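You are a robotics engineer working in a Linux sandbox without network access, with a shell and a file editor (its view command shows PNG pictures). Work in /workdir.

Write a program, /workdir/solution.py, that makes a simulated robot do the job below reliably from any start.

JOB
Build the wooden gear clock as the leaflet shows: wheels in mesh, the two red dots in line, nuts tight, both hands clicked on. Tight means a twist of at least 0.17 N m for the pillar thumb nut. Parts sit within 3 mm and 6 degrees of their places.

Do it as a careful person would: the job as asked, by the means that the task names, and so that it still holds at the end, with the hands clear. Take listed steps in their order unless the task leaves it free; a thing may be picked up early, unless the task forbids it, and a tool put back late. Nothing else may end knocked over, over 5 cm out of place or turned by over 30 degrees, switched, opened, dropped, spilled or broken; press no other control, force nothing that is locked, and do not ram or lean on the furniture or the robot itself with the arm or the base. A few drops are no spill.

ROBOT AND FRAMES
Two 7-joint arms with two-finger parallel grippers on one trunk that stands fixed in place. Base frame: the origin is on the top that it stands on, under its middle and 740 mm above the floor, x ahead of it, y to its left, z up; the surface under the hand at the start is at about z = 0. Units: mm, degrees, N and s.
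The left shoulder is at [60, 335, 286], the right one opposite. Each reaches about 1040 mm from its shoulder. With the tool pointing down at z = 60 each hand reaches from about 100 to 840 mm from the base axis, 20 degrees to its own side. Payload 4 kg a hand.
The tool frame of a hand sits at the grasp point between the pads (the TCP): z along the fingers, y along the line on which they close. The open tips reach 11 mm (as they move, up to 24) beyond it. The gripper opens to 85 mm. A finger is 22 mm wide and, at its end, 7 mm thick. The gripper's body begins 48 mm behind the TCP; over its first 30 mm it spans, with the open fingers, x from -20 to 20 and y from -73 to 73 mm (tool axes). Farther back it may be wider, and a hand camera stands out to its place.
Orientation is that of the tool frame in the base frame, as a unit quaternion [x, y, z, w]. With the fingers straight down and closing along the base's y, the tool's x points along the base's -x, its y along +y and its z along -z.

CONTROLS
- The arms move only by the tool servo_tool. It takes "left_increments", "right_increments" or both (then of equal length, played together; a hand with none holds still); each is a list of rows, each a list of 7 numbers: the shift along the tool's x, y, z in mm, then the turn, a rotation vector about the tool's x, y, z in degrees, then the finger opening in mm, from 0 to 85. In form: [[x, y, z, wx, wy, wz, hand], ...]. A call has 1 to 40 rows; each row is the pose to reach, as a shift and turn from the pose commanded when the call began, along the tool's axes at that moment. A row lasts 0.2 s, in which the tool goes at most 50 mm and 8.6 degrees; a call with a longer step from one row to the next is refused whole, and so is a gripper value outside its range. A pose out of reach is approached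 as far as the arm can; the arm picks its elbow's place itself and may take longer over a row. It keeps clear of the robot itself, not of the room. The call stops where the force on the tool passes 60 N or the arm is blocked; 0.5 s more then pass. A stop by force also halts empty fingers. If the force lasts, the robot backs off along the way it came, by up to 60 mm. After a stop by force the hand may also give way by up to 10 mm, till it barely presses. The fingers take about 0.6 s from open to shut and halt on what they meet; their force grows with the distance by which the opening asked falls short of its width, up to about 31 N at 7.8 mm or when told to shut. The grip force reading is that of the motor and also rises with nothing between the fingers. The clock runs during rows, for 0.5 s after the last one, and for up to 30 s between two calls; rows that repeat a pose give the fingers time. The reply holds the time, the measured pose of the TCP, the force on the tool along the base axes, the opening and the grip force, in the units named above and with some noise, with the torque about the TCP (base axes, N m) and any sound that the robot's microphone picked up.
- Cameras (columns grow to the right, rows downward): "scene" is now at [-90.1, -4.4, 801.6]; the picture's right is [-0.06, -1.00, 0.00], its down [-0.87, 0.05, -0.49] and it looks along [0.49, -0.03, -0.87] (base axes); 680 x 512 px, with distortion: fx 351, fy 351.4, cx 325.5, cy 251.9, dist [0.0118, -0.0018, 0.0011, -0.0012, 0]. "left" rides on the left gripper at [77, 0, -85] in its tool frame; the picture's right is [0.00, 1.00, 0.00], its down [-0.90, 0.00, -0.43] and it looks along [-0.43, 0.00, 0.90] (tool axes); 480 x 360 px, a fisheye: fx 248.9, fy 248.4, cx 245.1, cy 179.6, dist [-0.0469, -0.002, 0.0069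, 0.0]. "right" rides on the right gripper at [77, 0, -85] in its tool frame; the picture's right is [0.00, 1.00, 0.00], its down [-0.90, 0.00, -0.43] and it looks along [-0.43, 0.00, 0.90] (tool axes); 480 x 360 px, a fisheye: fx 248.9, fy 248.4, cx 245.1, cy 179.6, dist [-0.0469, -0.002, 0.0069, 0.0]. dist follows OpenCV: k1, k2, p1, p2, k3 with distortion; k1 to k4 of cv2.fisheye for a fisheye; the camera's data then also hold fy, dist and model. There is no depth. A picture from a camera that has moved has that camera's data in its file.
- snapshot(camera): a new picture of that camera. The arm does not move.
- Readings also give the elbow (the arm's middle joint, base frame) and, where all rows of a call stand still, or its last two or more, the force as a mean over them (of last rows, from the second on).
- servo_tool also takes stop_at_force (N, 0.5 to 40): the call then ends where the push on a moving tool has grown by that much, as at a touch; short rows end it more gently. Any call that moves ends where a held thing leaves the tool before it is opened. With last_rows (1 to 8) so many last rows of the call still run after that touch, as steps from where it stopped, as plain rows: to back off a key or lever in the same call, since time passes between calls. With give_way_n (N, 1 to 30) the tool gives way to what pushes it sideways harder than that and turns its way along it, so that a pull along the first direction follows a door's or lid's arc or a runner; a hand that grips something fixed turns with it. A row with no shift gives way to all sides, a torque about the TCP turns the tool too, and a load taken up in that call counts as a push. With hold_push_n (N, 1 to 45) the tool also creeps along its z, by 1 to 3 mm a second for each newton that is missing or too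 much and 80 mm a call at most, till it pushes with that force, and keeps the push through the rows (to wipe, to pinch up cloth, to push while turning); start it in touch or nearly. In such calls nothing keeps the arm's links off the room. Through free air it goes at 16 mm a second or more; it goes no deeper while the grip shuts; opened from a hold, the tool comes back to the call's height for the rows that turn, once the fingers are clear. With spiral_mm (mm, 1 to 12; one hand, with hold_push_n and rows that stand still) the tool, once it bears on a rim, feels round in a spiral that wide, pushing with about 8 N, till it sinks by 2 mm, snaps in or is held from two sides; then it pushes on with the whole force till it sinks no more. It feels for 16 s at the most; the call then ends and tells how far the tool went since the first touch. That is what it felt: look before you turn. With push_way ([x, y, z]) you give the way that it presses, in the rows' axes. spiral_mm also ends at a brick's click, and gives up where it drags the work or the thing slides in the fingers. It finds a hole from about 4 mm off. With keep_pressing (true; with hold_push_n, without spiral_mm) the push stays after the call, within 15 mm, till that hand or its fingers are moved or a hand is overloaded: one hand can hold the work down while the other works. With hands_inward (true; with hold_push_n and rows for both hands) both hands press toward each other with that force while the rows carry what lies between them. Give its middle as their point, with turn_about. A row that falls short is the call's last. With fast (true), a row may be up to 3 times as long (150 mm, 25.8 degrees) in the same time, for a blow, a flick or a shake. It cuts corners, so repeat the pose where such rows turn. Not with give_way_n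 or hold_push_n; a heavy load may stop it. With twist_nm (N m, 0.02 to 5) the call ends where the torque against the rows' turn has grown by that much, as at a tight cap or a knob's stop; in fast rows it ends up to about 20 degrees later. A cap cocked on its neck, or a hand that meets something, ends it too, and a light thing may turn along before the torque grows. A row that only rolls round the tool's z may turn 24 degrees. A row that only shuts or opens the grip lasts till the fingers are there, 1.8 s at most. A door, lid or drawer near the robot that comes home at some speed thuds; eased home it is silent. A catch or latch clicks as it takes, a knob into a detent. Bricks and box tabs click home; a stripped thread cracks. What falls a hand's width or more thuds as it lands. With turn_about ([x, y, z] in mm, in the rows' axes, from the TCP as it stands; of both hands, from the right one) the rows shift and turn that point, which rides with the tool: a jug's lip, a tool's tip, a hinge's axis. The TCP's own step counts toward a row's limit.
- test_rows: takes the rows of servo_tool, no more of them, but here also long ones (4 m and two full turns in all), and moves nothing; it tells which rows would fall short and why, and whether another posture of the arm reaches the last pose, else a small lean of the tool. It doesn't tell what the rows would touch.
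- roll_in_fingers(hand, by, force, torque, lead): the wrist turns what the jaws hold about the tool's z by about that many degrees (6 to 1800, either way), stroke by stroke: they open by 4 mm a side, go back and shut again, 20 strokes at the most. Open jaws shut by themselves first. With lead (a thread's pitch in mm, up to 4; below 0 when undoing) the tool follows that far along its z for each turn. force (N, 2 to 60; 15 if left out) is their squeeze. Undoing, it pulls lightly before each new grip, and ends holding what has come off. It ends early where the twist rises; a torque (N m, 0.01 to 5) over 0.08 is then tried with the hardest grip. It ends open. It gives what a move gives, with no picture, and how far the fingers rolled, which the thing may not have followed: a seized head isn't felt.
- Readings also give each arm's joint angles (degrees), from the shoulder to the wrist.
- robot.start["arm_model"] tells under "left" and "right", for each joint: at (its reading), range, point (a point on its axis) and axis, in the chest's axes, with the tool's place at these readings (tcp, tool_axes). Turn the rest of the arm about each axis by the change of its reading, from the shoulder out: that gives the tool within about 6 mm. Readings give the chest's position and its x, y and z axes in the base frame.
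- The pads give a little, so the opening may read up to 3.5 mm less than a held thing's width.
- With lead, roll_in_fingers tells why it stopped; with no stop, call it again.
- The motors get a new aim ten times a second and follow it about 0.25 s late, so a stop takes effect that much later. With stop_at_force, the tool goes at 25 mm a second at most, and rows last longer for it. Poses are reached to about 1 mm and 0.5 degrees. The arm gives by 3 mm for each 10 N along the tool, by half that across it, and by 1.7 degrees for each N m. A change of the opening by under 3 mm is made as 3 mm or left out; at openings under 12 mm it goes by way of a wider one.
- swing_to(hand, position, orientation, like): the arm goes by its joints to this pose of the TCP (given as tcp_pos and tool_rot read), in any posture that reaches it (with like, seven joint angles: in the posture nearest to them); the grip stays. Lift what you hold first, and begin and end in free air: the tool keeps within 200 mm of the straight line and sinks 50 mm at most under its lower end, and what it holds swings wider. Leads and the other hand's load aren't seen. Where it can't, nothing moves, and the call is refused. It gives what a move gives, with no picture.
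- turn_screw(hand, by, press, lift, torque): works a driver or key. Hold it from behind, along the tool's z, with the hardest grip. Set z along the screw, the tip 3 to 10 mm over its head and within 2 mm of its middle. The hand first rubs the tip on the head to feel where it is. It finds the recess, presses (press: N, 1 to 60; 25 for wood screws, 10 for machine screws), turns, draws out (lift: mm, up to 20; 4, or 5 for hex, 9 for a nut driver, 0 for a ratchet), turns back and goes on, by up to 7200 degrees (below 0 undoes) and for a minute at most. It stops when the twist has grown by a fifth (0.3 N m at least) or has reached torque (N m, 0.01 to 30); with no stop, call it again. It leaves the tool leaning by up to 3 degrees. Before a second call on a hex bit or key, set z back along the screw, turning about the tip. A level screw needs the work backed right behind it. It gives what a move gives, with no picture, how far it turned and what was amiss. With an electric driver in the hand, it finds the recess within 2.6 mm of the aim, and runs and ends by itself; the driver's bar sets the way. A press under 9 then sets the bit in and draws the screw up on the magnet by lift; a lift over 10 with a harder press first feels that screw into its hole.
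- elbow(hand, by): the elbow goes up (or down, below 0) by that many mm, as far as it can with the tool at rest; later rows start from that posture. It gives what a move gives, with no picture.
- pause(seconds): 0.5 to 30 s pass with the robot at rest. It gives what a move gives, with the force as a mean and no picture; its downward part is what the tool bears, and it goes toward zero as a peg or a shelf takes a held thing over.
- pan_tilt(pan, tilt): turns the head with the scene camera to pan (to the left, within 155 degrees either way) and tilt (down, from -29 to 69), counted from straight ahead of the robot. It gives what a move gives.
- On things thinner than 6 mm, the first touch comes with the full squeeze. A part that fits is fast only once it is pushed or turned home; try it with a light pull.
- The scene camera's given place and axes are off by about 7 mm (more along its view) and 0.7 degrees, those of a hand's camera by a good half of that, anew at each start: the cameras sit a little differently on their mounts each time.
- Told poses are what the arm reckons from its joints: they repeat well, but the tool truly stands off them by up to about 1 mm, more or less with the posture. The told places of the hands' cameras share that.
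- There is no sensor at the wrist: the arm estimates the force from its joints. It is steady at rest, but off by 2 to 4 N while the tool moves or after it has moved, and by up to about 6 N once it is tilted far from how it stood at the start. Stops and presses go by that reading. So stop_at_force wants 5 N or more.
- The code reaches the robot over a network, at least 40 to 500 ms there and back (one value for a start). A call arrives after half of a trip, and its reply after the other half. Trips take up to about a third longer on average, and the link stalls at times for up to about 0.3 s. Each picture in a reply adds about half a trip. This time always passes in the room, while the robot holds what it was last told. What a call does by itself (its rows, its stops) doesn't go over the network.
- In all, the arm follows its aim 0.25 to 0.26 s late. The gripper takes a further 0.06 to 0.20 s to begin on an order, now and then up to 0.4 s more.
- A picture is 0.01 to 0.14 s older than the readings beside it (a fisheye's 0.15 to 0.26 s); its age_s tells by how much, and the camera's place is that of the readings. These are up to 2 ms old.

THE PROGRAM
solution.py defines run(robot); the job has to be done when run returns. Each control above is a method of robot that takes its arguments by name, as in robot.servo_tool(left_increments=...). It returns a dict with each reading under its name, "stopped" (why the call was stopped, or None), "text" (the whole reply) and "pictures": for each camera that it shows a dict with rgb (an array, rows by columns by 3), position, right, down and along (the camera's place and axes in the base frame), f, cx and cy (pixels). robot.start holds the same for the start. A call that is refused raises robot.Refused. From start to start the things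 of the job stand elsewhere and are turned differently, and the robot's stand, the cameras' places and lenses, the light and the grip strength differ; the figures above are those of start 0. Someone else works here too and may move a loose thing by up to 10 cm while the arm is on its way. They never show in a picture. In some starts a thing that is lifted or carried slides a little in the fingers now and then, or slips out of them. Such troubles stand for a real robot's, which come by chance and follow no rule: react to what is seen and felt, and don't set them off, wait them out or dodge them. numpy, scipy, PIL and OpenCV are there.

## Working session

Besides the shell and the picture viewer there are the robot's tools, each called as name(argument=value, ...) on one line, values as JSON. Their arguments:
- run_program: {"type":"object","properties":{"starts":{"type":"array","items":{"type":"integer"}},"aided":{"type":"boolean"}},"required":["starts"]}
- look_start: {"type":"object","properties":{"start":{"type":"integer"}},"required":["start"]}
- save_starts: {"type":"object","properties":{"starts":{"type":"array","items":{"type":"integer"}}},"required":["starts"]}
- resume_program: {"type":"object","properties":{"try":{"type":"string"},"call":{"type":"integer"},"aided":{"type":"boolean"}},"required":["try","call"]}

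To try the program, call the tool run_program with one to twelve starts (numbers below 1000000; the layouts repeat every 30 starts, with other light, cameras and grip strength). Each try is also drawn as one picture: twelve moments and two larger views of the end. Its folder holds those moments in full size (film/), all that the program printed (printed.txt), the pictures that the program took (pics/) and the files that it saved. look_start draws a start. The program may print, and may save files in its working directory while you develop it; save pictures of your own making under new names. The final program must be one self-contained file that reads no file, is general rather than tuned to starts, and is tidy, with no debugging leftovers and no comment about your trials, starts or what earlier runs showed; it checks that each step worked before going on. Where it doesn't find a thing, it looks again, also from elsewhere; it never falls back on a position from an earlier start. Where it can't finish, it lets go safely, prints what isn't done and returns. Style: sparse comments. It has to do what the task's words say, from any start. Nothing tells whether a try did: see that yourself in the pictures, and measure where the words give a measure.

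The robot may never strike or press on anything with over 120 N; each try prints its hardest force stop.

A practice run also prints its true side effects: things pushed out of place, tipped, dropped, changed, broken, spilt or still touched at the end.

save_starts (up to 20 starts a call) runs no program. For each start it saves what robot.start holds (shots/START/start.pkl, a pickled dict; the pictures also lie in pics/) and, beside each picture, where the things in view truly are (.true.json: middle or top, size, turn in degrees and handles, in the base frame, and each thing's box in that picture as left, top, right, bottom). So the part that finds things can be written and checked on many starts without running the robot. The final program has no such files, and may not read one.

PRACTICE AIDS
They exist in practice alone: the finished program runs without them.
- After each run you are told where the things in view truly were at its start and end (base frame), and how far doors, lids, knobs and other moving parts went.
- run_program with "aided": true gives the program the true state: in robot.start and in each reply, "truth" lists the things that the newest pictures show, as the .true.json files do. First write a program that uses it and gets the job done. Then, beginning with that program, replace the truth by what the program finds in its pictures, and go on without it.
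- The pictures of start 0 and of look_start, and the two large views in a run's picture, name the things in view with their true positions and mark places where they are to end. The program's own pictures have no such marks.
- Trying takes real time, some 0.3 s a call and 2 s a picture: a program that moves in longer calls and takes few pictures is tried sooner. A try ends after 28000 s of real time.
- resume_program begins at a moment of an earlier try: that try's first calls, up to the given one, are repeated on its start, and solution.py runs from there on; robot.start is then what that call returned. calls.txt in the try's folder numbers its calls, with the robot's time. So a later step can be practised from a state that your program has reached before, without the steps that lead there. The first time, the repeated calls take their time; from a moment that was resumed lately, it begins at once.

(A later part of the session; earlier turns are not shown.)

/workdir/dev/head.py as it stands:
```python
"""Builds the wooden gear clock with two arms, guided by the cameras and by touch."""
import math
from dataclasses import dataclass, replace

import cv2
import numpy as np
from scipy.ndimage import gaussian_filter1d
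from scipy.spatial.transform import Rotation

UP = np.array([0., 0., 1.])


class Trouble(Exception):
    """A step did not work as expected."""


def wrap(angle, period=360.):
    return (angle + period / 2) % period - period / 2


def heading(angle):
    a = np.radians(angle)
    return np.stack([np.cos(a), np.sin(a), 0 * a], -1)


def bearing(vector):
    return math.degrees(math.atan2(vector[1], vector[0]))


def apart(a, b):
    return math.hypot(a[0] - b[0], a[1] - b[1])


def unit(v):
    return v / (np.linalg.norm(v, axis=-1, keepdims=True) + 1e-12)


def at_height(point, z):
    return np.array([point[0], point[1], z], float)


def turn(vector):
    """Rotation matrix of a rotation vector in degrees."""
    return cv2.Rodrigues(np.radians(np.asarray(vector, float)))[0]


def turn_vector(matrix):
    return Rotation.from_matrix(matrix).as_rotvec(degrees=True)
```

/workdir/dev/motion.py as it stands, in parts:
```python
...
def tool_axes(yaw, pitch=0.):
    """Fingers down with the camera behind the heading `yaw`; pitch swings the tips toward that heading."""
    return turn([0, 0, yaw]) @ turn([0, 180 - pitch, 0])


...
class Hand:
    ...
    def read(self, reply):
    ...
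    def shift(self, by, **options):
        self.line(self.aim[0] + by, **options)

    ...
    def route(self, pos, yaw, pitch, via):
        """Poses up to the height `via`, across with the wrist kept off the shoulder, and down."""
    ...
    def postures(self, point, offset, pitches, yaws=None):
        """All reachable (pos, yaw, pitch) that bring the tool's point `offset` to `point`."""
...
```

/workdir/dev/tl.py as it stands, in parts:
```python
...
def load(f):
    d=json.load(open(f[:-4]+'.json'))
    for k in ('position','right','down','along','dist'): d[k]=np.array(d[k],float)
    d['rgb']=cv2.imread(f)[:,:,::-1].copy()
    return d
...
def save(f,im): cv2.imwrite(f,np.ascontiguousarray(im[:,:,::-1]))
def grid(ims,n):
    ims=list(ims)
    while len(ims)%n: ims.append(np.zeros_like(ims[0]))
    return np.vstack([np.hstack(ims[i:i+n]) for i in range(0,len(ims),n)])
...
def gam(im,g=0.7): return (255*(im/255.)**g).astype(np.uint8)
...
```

```bash
cd /workdir && cat dev/e11.py dev/tl.py dev/geo.py dev/sheet.py && cat layouts.txt | head -80
```

```text
def view(H, point, dist, pitches=(0, -10, -20, -30, -40, 10), yaws=None, ray=-12., via=140):
    a = math.radians(25.5 + ray)
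    off = CAMERA_PLACE + dist * np.array([-math.sin(a), 0, math.cos(a)])
    c = list(H.postures(np.array(point, float), off, pitches, yaws))
    if not c:
        print('none', point); return
    pos, yaw, pitch = min(c, key=lambda q: abs(q[1] - H.yaw) + 6 * abs(q[2]))
    try:
        H.travel(pos, yaw, pitch, via=via)
    except Trouble as e:
        print(e, yaw, pitch, H.pos, H.joints, H.stopped)
    H.robot.snapshot(camera=H.side)

def run(robot):
    import json
    T = robot.start['truth']; json.dump(T, open('truth.json', 'w'))
    g = lambda n: [np.array(t['centre']) for t in T if t['name'] == n]
    L, R = Hand(robot, 'left'), Hand(robot, 'right')
    c = g('walnut back plate')[0]; c[2] = 31
    for H, O in ((L, R), (R, L)):
        O.travel(np.array([330., O.sign * 470, 300]), O.sign * 70, 0)
        az = bearing(c - H.shoulder)
        for rel, pitch, d in ((45, 0, 290), (45, -24, 215), (125, 0, 205), (205, 0, 205), (125, 12, 230)):
            view(H, c, d, [pitch], [az + H.sign * rel])
        if H is L:
            view(H, (g('minute wheel')[0] + g('cannon pinion')[0]) / 2, 300)
            names = ['cannon pinion', 'hour wheel', 'minute wheel', 'brass arbor pin']
        else:
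            view(H, g('chapter ring')[0], 250)
            view(H, g('chapter ring')[0] - [165, 40, 0], 280)
            names = ['ring pillar', 'pillar thumb nut']
        for n in names:
            for p in g(n)[-2:]:
                view(H, p, 175, ray=0., via=110)
import json, glob, pickle, numpy as np, cv2
def load(f):
    d=json.load(open(f[:-4]+'.json'))
    for k in ('position','right','down','along','dist'): d[k]=np.array(d[k],float)
    d['rgb']=cv2.imread(f)[:,:,::-1].copy()
    return d
def axes(c): return np.array([c['right'],c['down'],c['along']])
def proj(c,P):
    q=(np.asarray(P,float)-c['position'])@axes(c).T
    x,y,z=q[...,0],q[...,1],q[...,2]
    k=c['dist']
    if c['model']=='fisheye':
        r=np.hypot(x,y)+1e-9; t=np.arctan2(r,z); t2=t*t
        s=t*(1+t2*(k[0]+t2*(k[1]+t2*(k[2]+t2*k[3]))))/r
        u,v=x*s,y*s
    else:
        x,y=x/z,y/z; r2=x*x+y*y; s=1+r2*(k[0]+r2*(k[1]+r2*k[4]))
        u=x*s+2*k[2]*x*y+k[3]*(r2+2*x*x); v=y*s+k[2]*(r2+2*y*y)+2*k[3]*x*y
    return np.stack([c['f']*u+c['cx'],c['fy']*v+c['cy']],-1)
def ray(c,uv):
    K=np.array([[c['f'],0,c['cx']],[0,c['fy'],c['cy']],[0,0,1]])
    p=np.array(uv,float).reshape(-1,1,2)
    n=(cv2.fisheye.undistortPoints(p,K,c['dist']) if c['model']=='fisheye' else cv2.undistortPoints(p,K,c['dist'])).reshape(-1,2)
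    d=np.c_[n,np.ones(len(n))]@axes(c)
    return d/np.linalg.norm(d,axis=1,keepdims=True)
def tri(obs):
    A=np.zeros((3,3));b=np.zeros(3)
    for c,uv in obs:
        d=ray(c,uv)[0];M=np.eye(3)-np.outer(d,d);A+=M;b+=M@c['position']
    return np.linalg.solve(A,b)
def warp(c,o,ex,ey,w,h,res,interp=cv2.INTER_CUBIC):
    u,v=np.meshgrid(np.arange(int(w*res))/res,np.arange(int(h*res))/res)
    m=proj(c,np.array(o)+u[...,None]*np.array(ex)+v[...,None]*np.array(ey)).astype(np.float32)
    return cv2.remap(c['rgb'],m[...,0],m[...,1],interp)
def top(c,x,y,z,half,res):
    return warp(c,[x+half,y+half,z],[0,-1,0],[-1,0,0],2*half,2*half,res)
def save(f,im): cv2.imwrite(f,np.ascontiguousarray(im[:,:,::-1]))
def grid(ims,n):
    ims=list(ims)
    while len(ims)%n: ims.append(np.zeros_like(ims[0]))
    return np.vstack([np.hstack(ims[i:i+n]) for i in range(0,len(ims),n)])
from scipy.spatial.transform import Rotation as Rot
def corr(c,x):
    A=axes(c); u,_,vt=np.linalg.svd(A); A=u@vt
    d=dict(c); d['position']=c['position']+A.T@x[:3]
    d['right'],d['down'],d['along']=Rot.from_rotvec(np.radians(x[3:6])).as_matrix()@A
    return d
def side(c,P,w,h,res):
    # vertical plane through P facing the camera
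    d=np.array(P,float)-c['position']; d[2]=0; d/=np.linalg.norm(d); ex=np.cross(d,[0,0,1])
    return warp(c,np.array(P)-ex*w/2+np.array([0,0,h/2]),ex,[0,0,-1],w,h,res)
def facing(c,P,w,res):
    d=np.array(P,float)-c['position']; d/=np.linalg.norm(d); ex=np.cross(d,[0,0,1]); ex/=np.linalg.norm(ex); ey=np.cross(d,ex)
    return warp(c,np.array(P)-ex*w/2-ey*w/2,ex,ey,w,w,res)
def gam(im,g=0.7): return (255*(im/255.)**g).astype(np.uint8)
def best(C,P,n,minel=0,maxel=90):
    o=[]
    for c in C:
        d=np.array(P,float)-c['position']; uv=proj(c,P)
        el=np.degrees(np.arcsin(-d[2]/np.linalg.norm(d)))
        if minel<=el<=maxel and 25<uv[0]<455 and 20<uv[1]<215 and np.hypot(*(uv-[245,180]))<215: o.append((np.linalg.norm(d),el,c))
    o.sort(key=lambda t:t[0]); return [t[2] for t in o[:n]]
from tl import *
from scipy.optimize import least_squares
from scipy.ndimage import gaussian_filter1d
import os
def LC(side,runs=('005','006','007')): return [load(f) for f in sum([sorted(glob.glob(f'../runs/{r}_start0/pics/*_{side}.png'))[1:] for r in runs],[])]
def vis(uv):
    u,v=uv[...,0],uv[...,1]
    return (u>8)&(u<472)&(v>8)&(np.hypot(u-245,v-180)<235)&((v<215)|((abs(u-245)<70)&(v<325)))
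def circ(p,a): return np.stack([p[0]+p[3]*np.cos(a),p[1]+p[3]*np.sin(a),p[2]+0*a],-1)
def edges(c,p,k=3,arc=None,n=None):
    n=n or int(np.clip(p[3]*5,24,200)); a=np.arange(n)*2*np.pi/n
    if arc is not None:
        d=np.array(p[:2])-c['position'][:2]; f=np.cos(a-np.arctan2(d[1],d[0])); a=a[(f>=arc[0])&(f<=arc[1])]
    uv=proj(c,circ(p,a)); t=proj(c,circ(p,a+1e-3))-uv; t/=np.linalg.norm(t,axis=1,keepdims=True); nn=np.c_[t[:,1],-t[:,0]]
    s=np.arange(-k-1,k+1.01,.25)
    im=c.setdefault('fl',c['rgb'].astype(np.float32))
    pr=0
    for o in (-1,0,1):
        m=(uv[:,None]+s[None,:,None]*nn[:,None]+o*t[:,None]*.8).astype(np.float32)
        pr=pr+cv2.remap(im,m[...,0],m[...,1],cv2.INTER_CUBIC)/3
    g=np.linalg.norm(gaussian_filter1d(pr,2.5,axis=1,order=1),axis=2)[:,4:-4]*4; s=s[4:-4]
    i=g.argmax(1); ok=(i>0)&(i<len(s)-1)&vis(uv); i=np.clip(i,1,len(s)-2); r=np.arange(len(i))
    d=s[i]+.125*(g[r,i-1]-g[r,i+1])/(g[r,i-1]-2*g[r,i]+g[r,i+1]-1e-9)
    ok&=g[r,i]>3
    return a[ok],(uv+d[:,None]*nn)[ok],nn[ok]
def fit(C,x,circles,freex=False,ks=(4,2.5,2,1.5),maxd=260):
    P=np.array([c[1] for c in circles],float); x=np.array(x,float)
    for k in ks:
        O=[]
        for i,c in enumerate(C):
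            d=corr(c,x); c['fl']=d['fl']=c.get('fl',c['rgb'].astype(np.float32))
            for j,cc in enumerate(circles):
                if np.linalg.norm(P[j,:3]-c['position'])>maxd: continue
                e=edges(d,P[j],k,cc[2] if len(cc)>2 else None)
                if len(e[0])>10: O.append((i,j,*e))
        def res(v,split=False):
            xx=v[:6] if freex else x; Q=v[6:].reshape(-1,4); D={i:corr(C[i],xx) for i in set(o[0] for o in O)}
            r=[np.sum((proj(D[i],circ(Q[j],a))-uv)*nn,1) for i,j,a,uv,nn in O]
            return r if split else np.concatenate(r+[1e-3*(v-v0)])
        v0=np.r_[x,P.ravel()]
        s=least_squares(res,v0,loss='cauchy',f_scale=.3,max_nfev=25,x_scale='jac')
        if freex: x=s.x[:6]
        P=s.x[6:].reshape(-1,4)
    r=res(s.x,True)
    for j,cc in enumerate(circles):
        rr=[a for a,o in zip(r,O) if o[1]==j]
        print('%-14s'%cc[0],P[j].round(2),len(rr),np.median(abs(np.concatenate(rr))).round(2) if rr else None)
    return x,P
import sys
from tl import *
run,side,a,b,n=sys.argv[1],sys.argv[2],int(sys.argv[3]),int(sys.argv[4]),int(sys.argv[5])
crop=len(sys.argv)>6
d=glob.glob(f'../runs/{run}_*')[0]
fs=[f for f in sorted(glob.glob(f'{d}/pics/*.png'),key=lambda f:int(f.split('/')[-1].split('_')[0])) if (side=='any' or side in f) and 'scene' not in f and a<=int(f.split('/')[-1].split('_')[0])<=b]
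ims=[]
for f in fs:
    im=gam(load(f)['rgb'][::-1,::-1],.8)
    if crop: im=cv2.resize(im[50:250,135:335],None,fx=1.6,fy=1.6,interpolation=cv2.INTER_CUBIC)
    im=np.ascontiguousarray(im); cv2.putText(im,f.split('/')[-1][:-4],(5,14),0,.5,(255,255,0)); ims.append(im)
save('../v/a.png',grid(ims,n))
--- 0 [427.9, 168.2, 304.4] [415.7, -196.1, 322.5] [-3.6, 60.5] [0.1, 0.0, 285.8]
    walnut back plate [304.0, 41.0, 35.0] [224.0, 224.0, 70.0] -94.0 0 [0.0, 70.0]
    brass arbor pin [290.0, 259.0, 30.0] [18.0, 18.0, 36.0] 39.0 0 [12.0, 48.0]
    cannon pinion [392.0, 240.0, 44.0] [35.0, 34.0, 52.0] -91.0 0 [18.0, 70.0]
    minute wheel [282.0, 352.0, 30.0] [95.0, 95.0, 20.0] -91.0 0 [20.0, 40.0]
    hour wheel [404.0, 349.0, 38.0] [101.0, 101.0, 35.0] -91.0 0 [20.0, 55.0]
    chapter ring [403.0, -225.0, 23.0] [210.0, 210.0, 6.0] -90.0 0 [20.0, 26.0]
    ring pillar [221.0, -156.0, 24.0] [17.0, 17.0, 24.0] 38.0 0 [12.0, 36.0]
    ring pillar [248.0, -205.0, 27.0] [17.0, 17.0, 24.0] -90.0 0 [15.0, 39.0]
    ring pillar [248.0, -285.0, 27.0] [17.0, 17.0, 24.0] -90.0 0 [15.0, 39.0]
    pillar thumb nut [265.0, -170.0, 18.0] [22.0, 22.0, 11.0] 178.0 0 [12.0, 23.0]
    pillar thumb nut [248.0, -245.0, 21.0] [22.0, 22.0, 11.0] -90.0 0 [15.0, 26.0]
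    pillar thumb nut [237.0, -373.0, 6.0] [22.0, 22.0, 11.0] 92.0 0 [0.0, 11.0]
    short black pointer [388.0, -199.0, 23.0] [31.0, 82.0, 6.0] -90.0 0 [20.0, 26.0]
    long black pointer [404.0, -251.0, 23.0] [21.0, 106.0, 6.0] -90.0 0 [20.0, 26.0]
    gear clock leaflet [593.0, 129.0, 133.0] [420.0, 193.0, 265.0] -88.0 0 [0.0, 265.0]
    chapter ring board [363.0, -225.0, 12.0] [240.0, 290.0, 24.0] -90.0 0 [0.0, 24.0]
--- 1 [449.3, 98.9, 278.2] [459.3, -290.4, 292.8] [-3.0, 60.6] [0.0, -0.0, 286.0]
    walnut back plate [319.0, -16.0, 35.0] [224.0, 224.0, 70.0] -95.0 0 [0.0, 70.0]
    brass arbor pin [245.0, 248.0, 30.0] [18.0, 18.0, 36.0] -62.0 0 [12.0, 48.0]
    cannon pinion [389.0, 191.0, 44.0] [35.0, 34.0, 52.0] -98.0 0 [18.0, 70.0]
    minute wheel [294.0, 317.0, 30.0] [95.0, 95.0, 20.0] -98.0 0 [20.0, 40.0]
    hour wheel [415.0, 299.0, 38.0] [101.0, 101.0, 35.0] -98.0 0 [20.0, 55.0]
    chapter ring [403.0, -275.0, 23.0] [210.0, 210.0, 6.0] -90.0 0 [20.0, 26.0]
    ring pillar [248.0, -175.0, 27.0] [17.0, 17.0, 24.0] -90.0 0 [15.0, 39.0]
    ring pillar [248.0, -255.0, 27.0] [17.0, 17.0, 24.0] -90.0 0 [15.0, 39.0]
    ring pillar [248.0, -335.0, 27.0] [17.0, 17.0, 24.0] -90.0 0 [15.0, 39.0]
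    pillar thumb nut [248.0, -215.0, 21.0] [22.0, 22.0, 11.0] -90.0 0 [15.0, 26.0]
    pillar thumb nut [248.0, -295.0, 21.0] [22.0, 22.0, 11.0] -90.0 0 [15.0, 26.0]
    pillar thumb nut [221.0, -409.0, 10.0] [22.0, 22.0, 11.0] 176.0 90 [-4.0, 25.0]
    short black pointer [388.0, -249.0, 23.0] [31.0, 82.0, 6.0] -90.0 0 [20.0, 26.0]
    long black pointer [404.0, -301.0, 23.0] [21.0, 106.0, 6.0] -90.0 0 [20.0, 26.0]
    gear clock leaflet [626.0, 5.0, 133.0] [420.0, 193.0, 265.0] -88.0 0 [0.0, 265.0]
    chapter ring board [363.0, -275.0, 12.0] [240.0, 290.0, 24.0] -90.0 0 [0.0, 24.0]
--- 2 [504.5, 373.5, 307.2] [367.3, -81.2, 350.1] [1.5, 63.3] [-0.0, -0.1, 285.8]
    walnut back plate [272.0, 102.0, 35.0] [224.0, 224.0, 70.0] -86.0 0 [0.0, 70.0]
    brass arbor pin [306.0, 302.0, 30.0] [18.0, 18.0, 36.0] -171.0 0 [12.0, 48.0]
    cannon pinion [349.0, 306.0, 44.0] [35.0, 34.0, 52.0] -83.0 0 [18.0, 70.0]
    minute wheel [225.0, 401.0, 30.0] [95.0, 95.0, 20.0] -83.0 0 [20.0, 40.0]
    hour wheel [346.0, 416.0, 38.0] [101.0, 101.0, 35.0] -83.0 0 [20.0, 55.0]
    chapter ring [339.0, -165.0, 23.0] [210.0, 210.0, 6.0] -87.0 0 [20.0, 26.0]
    ring pillar [179.0, -74.0, 27.0] [17.0, 17.0, 24.0] -87.0 0 [15.0, 39.0]
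    ring pillar [183.0, -154.0, 27.0] [17.0, 17.0, 24.0] -87.0 0 [15.0, 39.0]
    ring pillar [188.0, -234.0, 27.0] [17.0, 17.0, 24.0] -87.0 0 [15.0, 39.0]
    pillar thumb nut [181.0, -114.0, 21.0] [22.0, 22.0, 11.0] -87.0 0 [15.0, 26.0]
    pillar thumb nut [186.0, -194.0, 21.0] [22.0, 22.0, 11.0] -87.0 0 [15.0, 26.0]
    pillar thumb nut [227.0, -345.0, 6.0] [22.0, 22.0, 11.0] -79.0 0 [0.0, 11.0]
    short black pointer [323.0, -140.0, 23.0] [31.0, 82.0, 6.0] -87.0 0 [20.0, 26.0]
    long black pointer [342.0, -191.0, 23.0] [21.0, 106.0, 6.0] -87.0 0 [20.0, 26.0]
    chapter ring board [299.0, -168.0, 12.0] [240.0, 290.0, 24.0] -87.0 0 [0.0, 24.0]
    gear clock leaflet [567.0, 94.0, 133.0] [420.0, 193.0, 265.0] -90.0 0 [0.0, 265.0]
--- 3 [538.7, 71.3, 288.7] [424.2, -339.2, 273.4] [-0.8, 62.0] [0.1, -0.1, 286.0]
    walnut back plate [303.0, -15.0, 35.0] [224.0, 224.0, 70.0] -89.0 0 [0.0, 70.0]
    brass arbor pin [362.0, 169.0, 30.0] [18.0, 18.0, 36.0] -173.0 0 [12.0, 48.0]
    cannon pinion [402.0, 168.0, 44.0] [35.0, 34.0, 52.0] -90.0 0 [18.0, 70.0]
    minute wheel [291.0, 279.0, 30.0] [95.0, 95.0, 20.0] -90.0 0 [20.0, 40.0]
    hour wheel [413.0, 278.0, 38.0] [101.0, 101.0, 35.0] -90.0 0 [20.0, 55.0]
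    chapter ring [403.0, -275.0, 23.0] [210.0, 210.0, 6.0] -90.0 0 [20.0, 26.0]
    ring pillar [248.0, -175.0, 27.0] [17.0, 17.0, 24.0] -90.0 0 [15.0, 39.0]
    ring pillar [229.0, -253.0, 24.0] [17.0, 17.0, 24.0] 38.0 0 [12.0, 36.0]
    ring pillar [233.0, -335.0, 25.0] [17.0, 17.0, 24.0] 1.0 11 [12.0, 39.0]
    pillar thumb nut [248.0, -215.0, 21.0] [22.0, 22.0, 11.0] -90.0 0 [15.0, 26.0]
    pillar thumb nut [272.0, -298.0, 18.0] [22.0, 22.0, 11.0] -14.0 0 [12.0, 23.0]
    pillar thumb nut [240.0, -429.0, 6.0] [22.0, 22.0, 11.0] -166.0 0 [0.0, 11.0]
    short black pointer [388.0, -249.0, 23.0] [31.0, 82.0, 6.0] -90.0 0 [20.0, 26.0]
    long black pointer [404.0, -301.0, 23.0] [21.0, 106.0, 6.0] -90.0 0 [20.0, 26.0]
    gear clock leaflet [623.0, -27.0, 133.0] [420.0, 193.0, 265.0] -90.0 0 [0.0, 265.0]
    chapter ring board [363.0, -275.0, 12.0] [240.0, 290.0, 24.0] -90.0 0 [0.0, 24.0]
--- 4 [458.0, -40.6, 364.4] [419.4, -466.1, 269.1] [-16.1, 65.3] [0.0, -0.1, 286.0]
    walnut back plate [269.0, -46.0, 35.0] [224.0, 224.0, 70.0] -96.0 0 [0.0, 70.0]
    brass arbor pin [268.0, 116.0, 19.0] [18.0, 18.0, 36.0] -56.0 99 [6.0, 33.0]
    cannon pinion [344.0, 141.0, 44.0] [35.0, 34.0, 52.0] -90.0 0 [18.0, 70.0]
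    minute wheel [231.0, 250.0, 30.0] [95.0, 95.0, 20.0] -90.0 0 [20.0, 40.0]
    hour wheel [353.0, 251.0, 38.0] [101.0, 101.0, 35.0] -90.0 0 [20.0, 55.0]
    chapter ring [336.0, -323.0, 23.0] [210.0, 210.0, 6.0] -90.0 0 [20.0, 26.0]
    ring pillar [180.0, -224.0, 27.0] [17.0, 17.0, 24.0] -90.0 0 [15.0, 39.0]
    ring pillar [181.0, -304.0, 27.0] [17.0, 17.0, 24.0] -90.0 0 [15.0, 39.0]
    ring pillar [182.0, -384.0, 27.0] [17.0, 17.0, 24.0] -90.0 0 [15.0, 39.0]
    pillar thumb nut [181.0, -264.0, 21.0] [22.0, 22.0, 11.0] -90.0 0 [15.0, 26.0]
    pillar thumb nut [181.0, -344.0, 21.0] [22.0, 22.0, 11.0] -90.0 0 [15.0, 26.0]
```

View /workdir/start0/pics/000_scene.png

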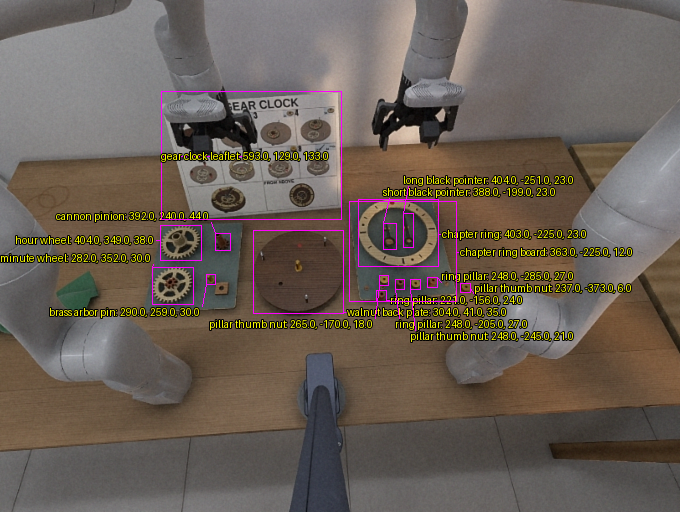

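```bash
cd /workdir/dev && ls ../runs/015_start4 ../runs/015_start4/pics | head -70 && cat ../runs/015_start4/calls.txt | head -50 && OMP_NUM_THREADS=1 python3 - <<'E'
from tl import *
fs=sorted(glob.glob('../runs/015_start4/pics/*.png'))
ims=[]
for f in fs:
    if 'scene' in f or '000' in f: continue
    im=np.ascontiguousarray(gam(load(f)['rgb'][::-1,::-1],.8)); cv2.putText(im,f.split('/')[-1][:-4],(5,14),0,.5,(255,255,0)); ims.append(im)
save('../v/a.png',grid(ims[:12],4)); save('../v/b.png',grid(ims[12:],4))
E
```

```text
../runs/015_start4:
calls.txt
film
film.png
pics
printed.txt
solution.py
truth.json

../runs/015_start4/pics:
000_left.json
000_left.png
000_right.json
000_right.png
000_scene.json
000_scene.png
005_left.json
005_left.png
007_left.json
007_left.png
010_left.json
010_left.png
012_left.json
012_left.png
015_left.json
015_left.png
017_left.json
017_left.png
020_left.json
020_left.png
022_left.json
022_left.png
024_left.json
024_left.png
027_left.json
027_left.png
031_right.json
031_right.png
033_right.json
033_right.png
036_right.json
036_right.png
038_right.json
038_right.png
041_right.json
041_right.png
043_right.json
043_right.png
046_right.json
046_right.png
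048_right.json
048_right.png
050_right.json
050_right.png
053_right.json
053_right.png
055_right.json
055_right.png
1 4.7 s servo_tool
2 9.5 s servo_tool
3 11.9 s servo_tool
4 12.2 s snapshot
5 14.1 s servo_tool
6 14.4 s snapshot
7 18.2 s servo_tool
8 18.6 s snapshot
9 22.0 s servo_tool
10 22.4 s snapshot
11 25.8 s servo_tool
12 26.1 s snapshot
13 28.7 s servo_tool
14 29.1 s snapshot
15 31.2 s servo_tool
16 31.5 s snapshot
17 33.4 s servo_tool
18 33.7 s snapshot
19 35.7 s servo_tool
20 36.1 s snapshot
21 38.4 s servo_tool
22 38.8 s snapshot
23 42.0 s servo_tool
24 45.5 s servo_tool
25 45.8 s snapshot
26 47.6 s servo_tool
27 48.0 s snapshot
28 51.8 s servo_tool
29 52.3 s snapshot
30 55.6 s servo_tool
31 56.1 s snapshot
32 59.6 s servo_tool
33 60.0 s snapshot
34 62.9 s servo_tool
35 63.2 s snapshot
36 65.5 s servo_tool
37 65.9 s snapshot
38 68.1 s servo_tool
39 68.5 s snapshot
40 70.3 s servo_tool
41 70.6 s snapshot
42 72.5 s servo_tool
43 72.8 s snapshot
44 75.0 s servo_tool
45 75.4 s snapshot
```

View /workdir/v/a.png

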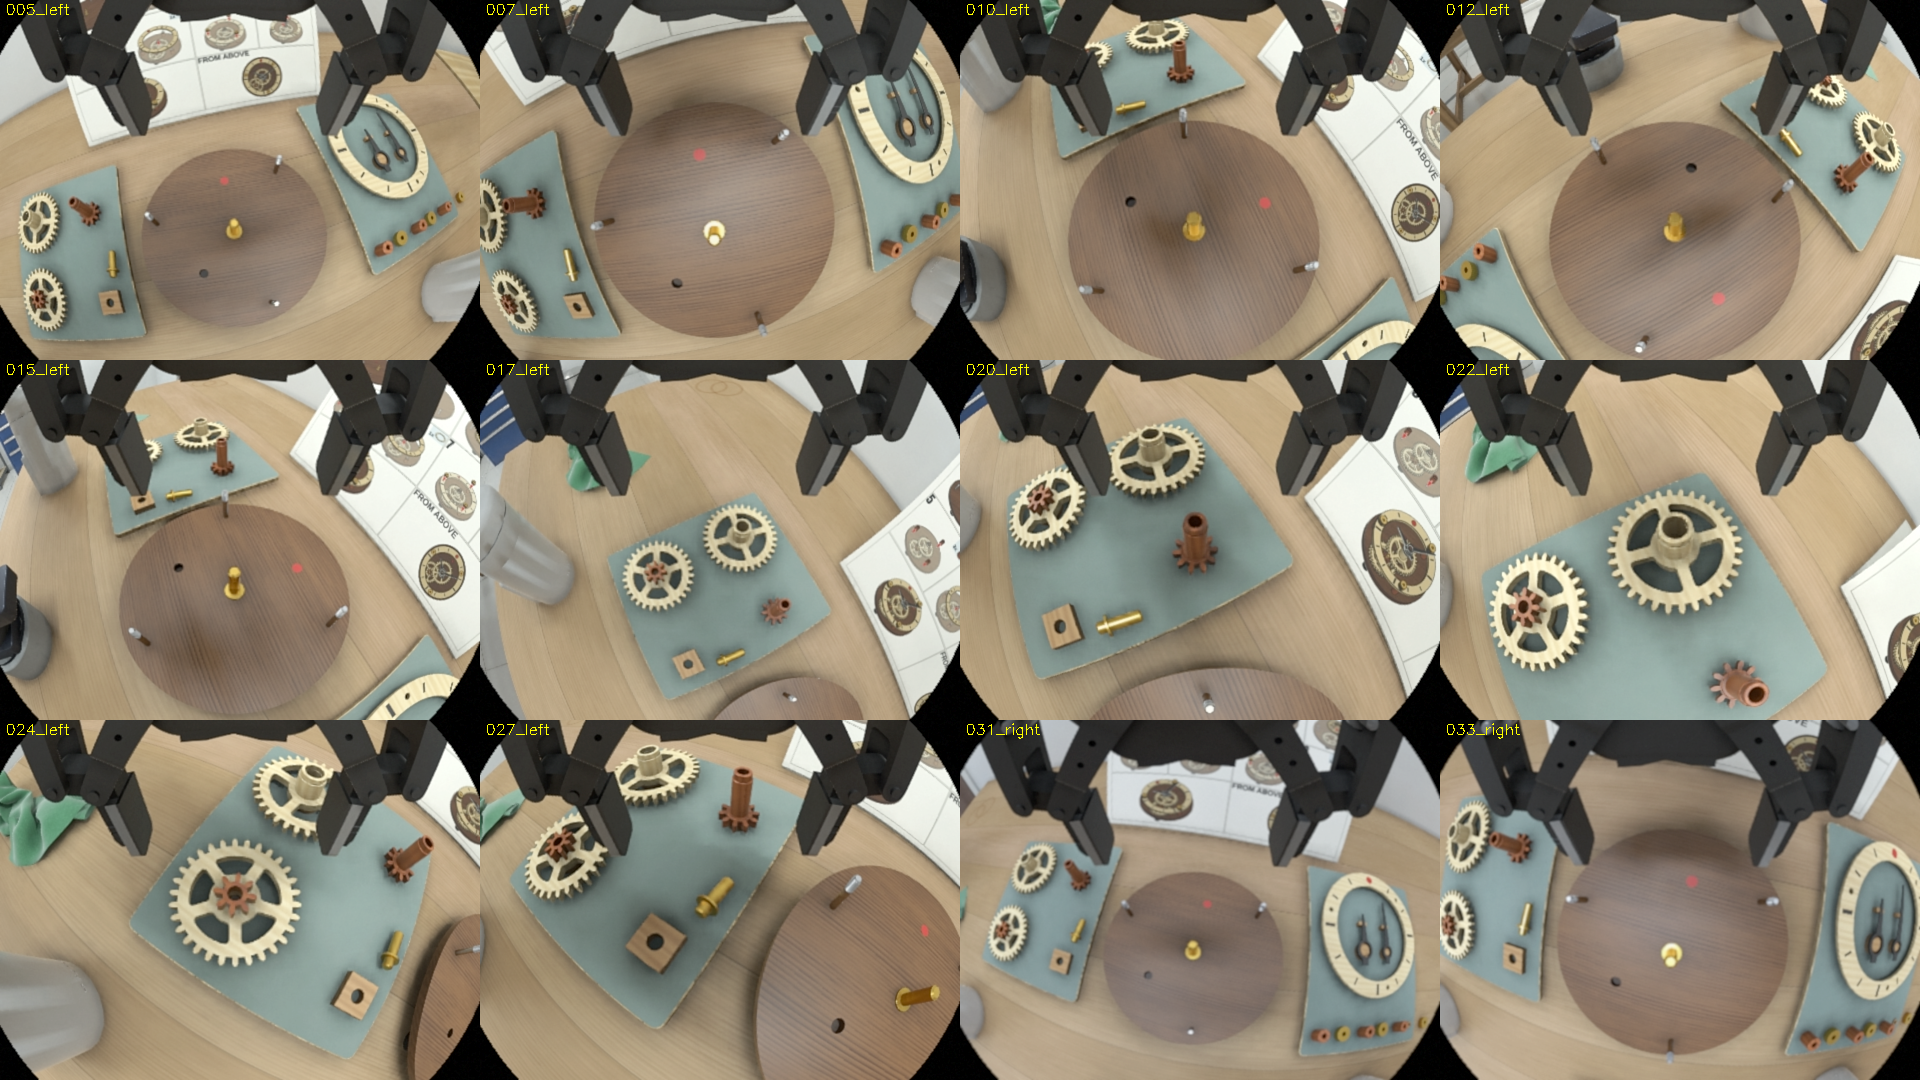

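View /workdir/v/b.png

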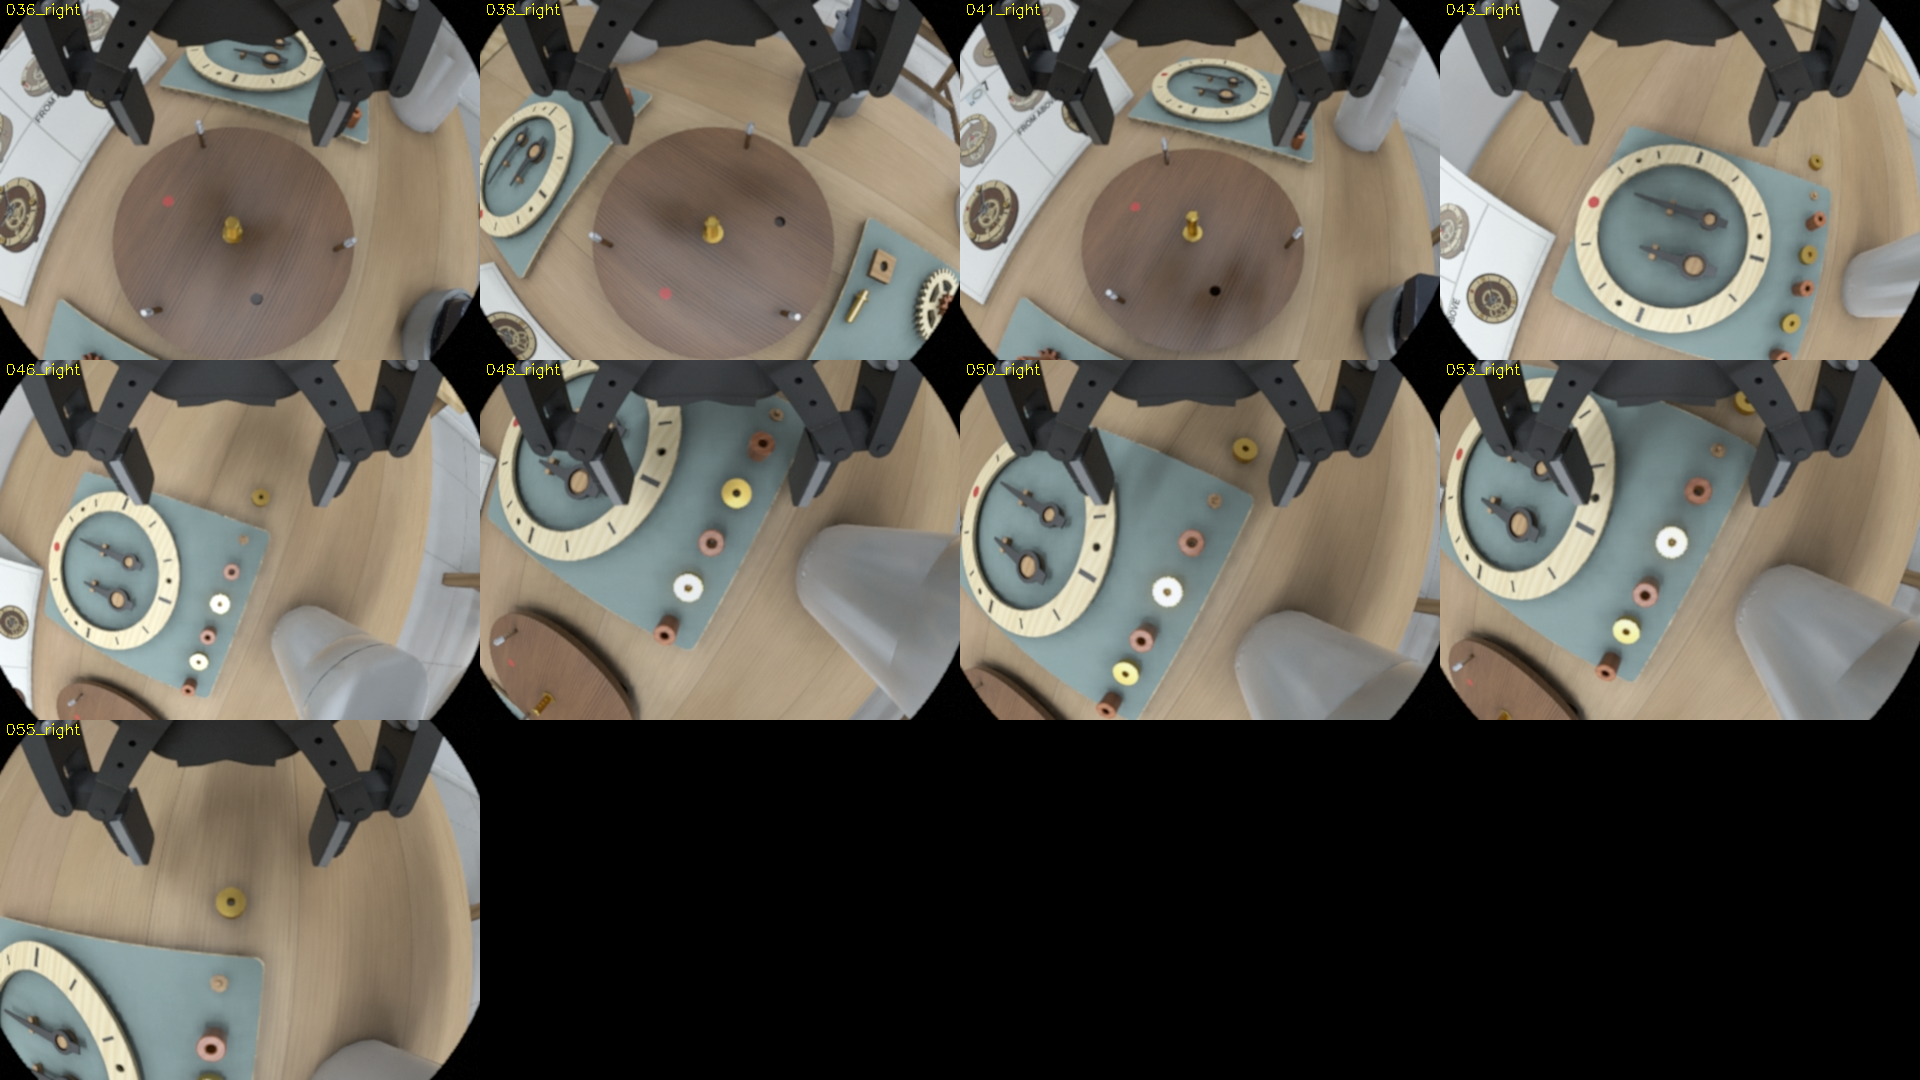

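```bash
cd /workdir && grep -n "test_rows" -r dev/*.py | head; grep -h -i -A3 "would\|short" runs/00[2-7]*/printed.txt | head -20; python3 - <<'E'
import pickle, json, numpy as np
for s in range(30):
    d=pickle.load(open(f'shots/{s}/start.pkl','rb'))
    T=json.load(open(f'shots/{s}/pics/000_scene.true.json'))
    T=T if isinstance(T,list) else T.get('things',T)
    near=[np.round(t['centre']).tolist() for t in T if ('nut' in t['name'] or 'pillar' in t['name']) and np.hypot(t['centre'][0]-60,t['centre'][1]+335)<150]
    print(s,np.round(d['left_joint angles']).astype(int).tolist(),np.round(d['right_joint angles']).astype(int).tolist(),near)
print(json.dumps(d['arm_model']['right']))
E
```

```text
dev/e4.py:32:    print(robot.test_rows(left_increments=[[0, 0, 100, 0, 0, 0, 85], [300, 160, 250, 0, 0, 0, 85]])['text'])
[{'name': 'walnut back plate', 'centre': [304.0, 41.0, 35.0], 'size': [224.0, 224.0, 70.0], 'yaw': -94.0, 'tilt': 0, 'foot_top_z': [0.0, 70.0]}, {'name': 'brass arbor pin', 'centre': [290.0, 259.0, 30.0], 'size': [18.0, 18.0, 36.0], 'yaw': 39.0, 'tilt': 0, 'foot_top_z': [12.0, 48.0]}, {'name': 'cannon pinion', 'centre': [392.0, 240.0, 44.0], 'size': [35.0, 34.0, 52.0], 'yaw': -91.0, 'tilt': 0, 'foot_top_z': [18.0, 70.0]}, {'name': 'minute wheel', 'centre': [282.0, 352.0, 30.0], 'size': [95.0, 95.0, 20.0], 'yaw': -91.0, 'tilt': 0, 'foot_top_z': [20.0, 40.0]}, {'name': 'hour wheel', 'centre': [404.0, 349.0, 38.0], 'size': [101.0, 101.0, 35.0], 'yaw': -91.0, 'tilt': 0, 'foot_top_z': [20.0, 55.0]}, {'name': 'chapter ring', 'centre': [403.0, -225.0, 23.0], 'size': [210.0, 210.0, 6.0], 'yaw': -90.0, 'tilt': 0, 'foot_top_z': [20.0, 26.0]}, {'name': 'ring pillar', 'centre': [221.0, -156.0, 24.0], 'size': [17.0, 17.0, 24.0], 'yaw': 38.0, 'tilt': 0, 'foot_top_z': [12.0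, 36.0]}, {'name': 'ring pillar', 'centre': [248.0, -205.0, 27.0], 'size': [17.0, 17.0, 24.0], 'yaw': -90.0, 'tilt': 0, 'foot_top_z': [15.0, 39.0]}, {'name': 'ring pillar', 'centre': [248.0, -285.0, 27.0], 'size': [17.0, 17.0, 24.0], 'yaw': -90.0, 'tilt': 0, 'foot_top_z': [15.0, 39.0]}, {'name': 'pillar thumb nut', 'centre': [265.0, -170.0, 18.0], 'size': [22.0, 22.0, 11.0], 'yaw': 178.0, 'tilt': 0, 'foot_top_z': [12.0, 23.0]}, {'name': 'pillar thumb nut', 'centre': [248.0, -245.0, 21.0], 'size': [22.0, 22.0, 11.0], 'yaw': -90.0, 'tilt': 0, 'foot_top_z': [15.0, 26.0]}, {'name': 'pillar thumb nut', 'centre': [237.0, -373.0, 6.0], 'size': [22.0, 22.0, 11.0], 'yaw': 92.0, 'tilt': 0, 'foot_top_z': [0.0, 11.0]}, {'name': 'short black pointer', 'centre': [388.0, -199.0, 23.0], 'size': [31.0, 82.0, 6.0], 'yaw': -90.0, 'tilt': 0, 'foot_top_z': [20.0, 26.0]}, {'name': 'long black pointer', 'centre': [404.0, -251.0, 23.0], 'size': [21.0, 106.0, 6.0], 'yaw': -90.0, 'tilt': 0, 'foot_top_z': [20.0, 26.0]}, {'name': 'gear clock leaflet', 'centre': [593.0, 129.0, 133.0], 'size': [420.0, 193.0, 265.0], 'yaw': -88.0, 'tilt': 0, 'foot_top_z': [0.0, 265.0]}, {'name': 'chapter ring board', 'centre': [363.0, -225.0, 12.0], 'size': [240.0, 290.0, 24.0], 'yaw': -90.0, 'tilt': 0, 'foot_top_z': [0.0, 24.0]}]
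 left t 1.4 cmd [400. 129. 330.] meas [399.9 129.1 330.1] drot [0.11 0.09 0.03] F [0.3 0.1 0.3] T [-0.2   0.15  0.08] g 85.2 0.1 J [10.5, -2.5, -34.5, 112.1, 25.3, 51.0, 121.9] None
time: 1.4
left_tcp_pos: [399.9, 129.1, 330.1]
0 [2, 16, -29, 91, 8, 76, 149] [-24, 18, -60, 91, 16, 80, 142] []
1 [12, 24, -28, 85, 11, 74, 139] [-43, 38, -86, 92, 38, 86, 136] []
2 [33, 27, 61, 84, -23, 82, -152] [27, 12, -15, 85, 3, 83, 138] []
3 [16, 36, -24, 63, 14, 84, 142] [120, -45, 79, 104, 44, 88, 132] []
4 [38, 34, -12, 50, 6, 97, 133] [22, 17, 56, 101, -15, 70, -142] [[181.0, -304.0, 27.0], [182.0, -384.0, 27.0], [181.0, -264.0, 21.0], [181.0, -344.0, 21.0]]
5 [45, 31, 7, 53, -4, 96, 141] [-79, 6, -17, 99, 2, 76, -118] []
6 [36, 28, -4, 60, 2, 93, 141] [-4, 27, 36, 85, -16, 74, -138] []
7 [11, 35, -31, 65, 17, 84, 141] [117, -42, 78, 103, 41, 88, 136] [[199.0, -369.0, 6.0]]
8 [33, 45, -12, 45, 8, 91, 139] [-16, 28, 30, 77, -14, 79, -135] [[174.0, -391.0, 24.0], [198.0, -345.0, 21.0]]
9 [133, -37, 93, 80, 37, 96, 146] [8, 22, -32, 81, 12, 80, 140] [[192.0, -265.0, 6.0]]
10 [13, 22, -25, 83, 9, 77, 142] [42, 26, 67, 94, -24, 77, -151] [[169.0, -366.0, 6.0]]
11 [-44, 35, -77, 97, 35, 77, 140] [-10, 21, -46, 97, 16, 69, 140] []
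12 [37, 28, -2, 60, 1, 93, 141] [10, 24, 46, 91, -18, 72, -141] [[178.0, -303.0, 24.0], [198.0, -345.0, 21.0]]
13 [8, 22, -29, 89, 11, 72, 142] [-12, 16, -46, 86, 12, 83, 146] [[176.0, -304.0, 24.0], [142.0, -358.0, 6.0]]
14 [40, 29, 0, 57, 0, 94, 140] [39, 13, 68, 92, -12, 83, -151] [[198.0, -305.0, 27.0], [198.0, -385.0, 27.0], [198.0, -345.0, 21.0]]
15 [129, -24, 87, 93, 24, 88, 137] [-4, 19, -41, 87, 13, 78, 142] []
16 [32, 44, -12, 46, 8, 90, 139] [109, -40, 73, 104, 38, 90, 140] [[198.0, -305.0, 27.0], [198.0, -345.0, 21.0]]
17 [-36, 26, -66, 88, 24, 82, 149] [12, 24, -29, 84, 12, 76, 139] [[179.0, -257.0, 6.0]]
18 [37, 34, -14, 49, 8, 97, 132] [-3, 18, 37, 83, -11, 82, -140] [[186.0, -308.0, 27.0], [188.0, -388.0, 27.0], [185.0, -268.0, 21.0], [172.0, -353.0, 19.0]]
19 [40, 31, -2, 54, 1, 95, 138] [0, 6, 29, 98, -3, 77, -151] [[198.0, -305.0, 27.0], [182.0, -362.0, 18.0]]
20 [-7, 19, -42, 92, 13, 74, 143] [-10, 17, -46, 84, 12, 84, 144] [[150.0, -329.0, 6.0]]
21 [17, 11, -25, 86, 5, 84, 138] [46, 26, 74, 92, -25, 81, -149] []
22 [20, 23, -20, 72, 8, 86, 141] [-52, 39, -93, 94, 39, 88, 137] []
23 [10, 35, -30, 68, 17, 81, 141] [44, 29, 83, 102, -30, 76, -134] [[170.0, -332.0, 27.0], [174.0, -293.0, 21.0], [123.0, -403.0, 6.0]]
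24 [21, 22, -19, 69, 7, 89, 142] [118, -30, 72, 99, 29, 91, 132] []
25 [52, 37, 18, 44, -11, 100, 140] [-9, 17, 31, 86, -9, 79, -139] [[198.0, -355.0, 27.0], [198.0, -315.0, 21.0], [146.0, -440.0, 6.0]]
26 [7, 21, -31, 85, 11, 76, 142] [119, -31, 73, 100, 29, 90, 131] []
27 [24, 24, -17, 66, 7, 91, 140] [43, 21, 69, 94, -20, 78, -152] []
28 [37, 28, -3, 59, 2, 93, 140] [0, 12, 35, 89, -7, 81, -145] []
29 [25, 13, -18, 84, 4, 83, 136] [-45, 37, -87, 91, 37, 88, 138] []
{"at": [-45.45, 36.99, -86.79, 90.72, 36.89, 87.48, 137.58], "range": [[-175.0, 175.0], [-126.0, 126.0], [-175.0, 175.0], [2.0, 145.0], [-175.0, 175.0], [-117.0, 117.0], [-175.0, 175.0]], "point": [[60.0, -330.0, -128.3], [56.2, -333.8, 0.0], [140.4, -428.4, 168.1], [225.9, -514.8, 339.9], [376.3, -370.4, 334.6], [454.3, -298.9, 330.0], [454.1, -298.6, 162.6]], "axis": [[0.0, 0.0, 1.0], [0.7126, 0.7015, 0.0], [-0.4221, 0.4288, -0.7987], [-0.5195, 0.6076, 0.6007], [-0.7375, -0.6739, 0.0438], [-0.6745, 0.7383, 0.0013], [0.0008, -0.001, 1.0]], "slides": [false, false, false, false, false, false, false], "tcp": [454.0, -298.5, 20.5], "tool_axes": [[-1.0, 0.0001, 0.0008], [0.0001, 1.0, 0.001], [-0.0008, 0.001, -1.0]]}
```

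```bash
cd /workdir/dev && cat > e12.py <<'E'
def run(robot):
    T = robot.start['truth']
    L, R = Hand(robot, 'left'), Hand(robot, 'right')
    for H in (L, R):
        H.shift(UP * (380 - H.pos[2]))
        like = [H.sign * 0 + (20 if H is L else -20), 5, 0, 105, 0, 70, 110]
        try:
            o = robot.swing_to(hand=H.side, position=[330, H.sign * 470, 380], orientation=Rotation.from_matrix(tool_axes(H.sign * 90)).as_quat().tolist(), like=[H.sign * 25, 5, 0, 95, 0, 80, 115])
            H.read(o); H.aim = H.pos, H.axes
            print(H.side, o['time'], H.pos, H.joints, H.yaw, o[H.side + '_elbow'])
        except robot.Refused as e:
            print('refused', e)
    nuts = [np.array(t['centre']) for t in T if 'nut' in t['name']]
    p = min(nuts, key=lambda q: apart(q, R.shoulder)); p[2] = 3
    print('nut', p, R.shoulder, bearing(p - R.shoulder))
    first = True
    for H in (R, L):
      for pitch in (-50, -40, -30, -20, 10, 20, 30, 40):
        line = ''
        for pos, yaw, _ in H.postures(p, np.array([0, 0, 23.]), [pitch], np.arange(0, 360, 20)):
            poses = H.route(pos, yaw, pitch, 150)
            poses = poses[::-1][::2][::-1]
            start, axes = H.aim
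            rows = [[*map(float, axes.T @ (q - start)), *map(float, turn_vector(axes.T @ r)), 40.] for q, r in poses]
            try:
                o = robot.test_rows(**{H.side + '_increments': rows})
            except robot.Refused as e:
                line += f' [{yaw:.0f} refused {e}]'; continue
            if first:
                print([k for k in o]); print(o['text']); first = False
            extra = [l for l in o['text'].splitlines() if not l.startswith(('left_', 'right_', 'time', 'chest', 'head'))]
            line += f'\n   [{yaw - bearing(p - H.shoulder):.0f} n{len(rows)} ' + ' '.join(extra)[:200] + ']'
        print(H.side, pitch, line)
E
cat head.py motion.py e12.py > ../solution.py
```

```text
(no output)
```

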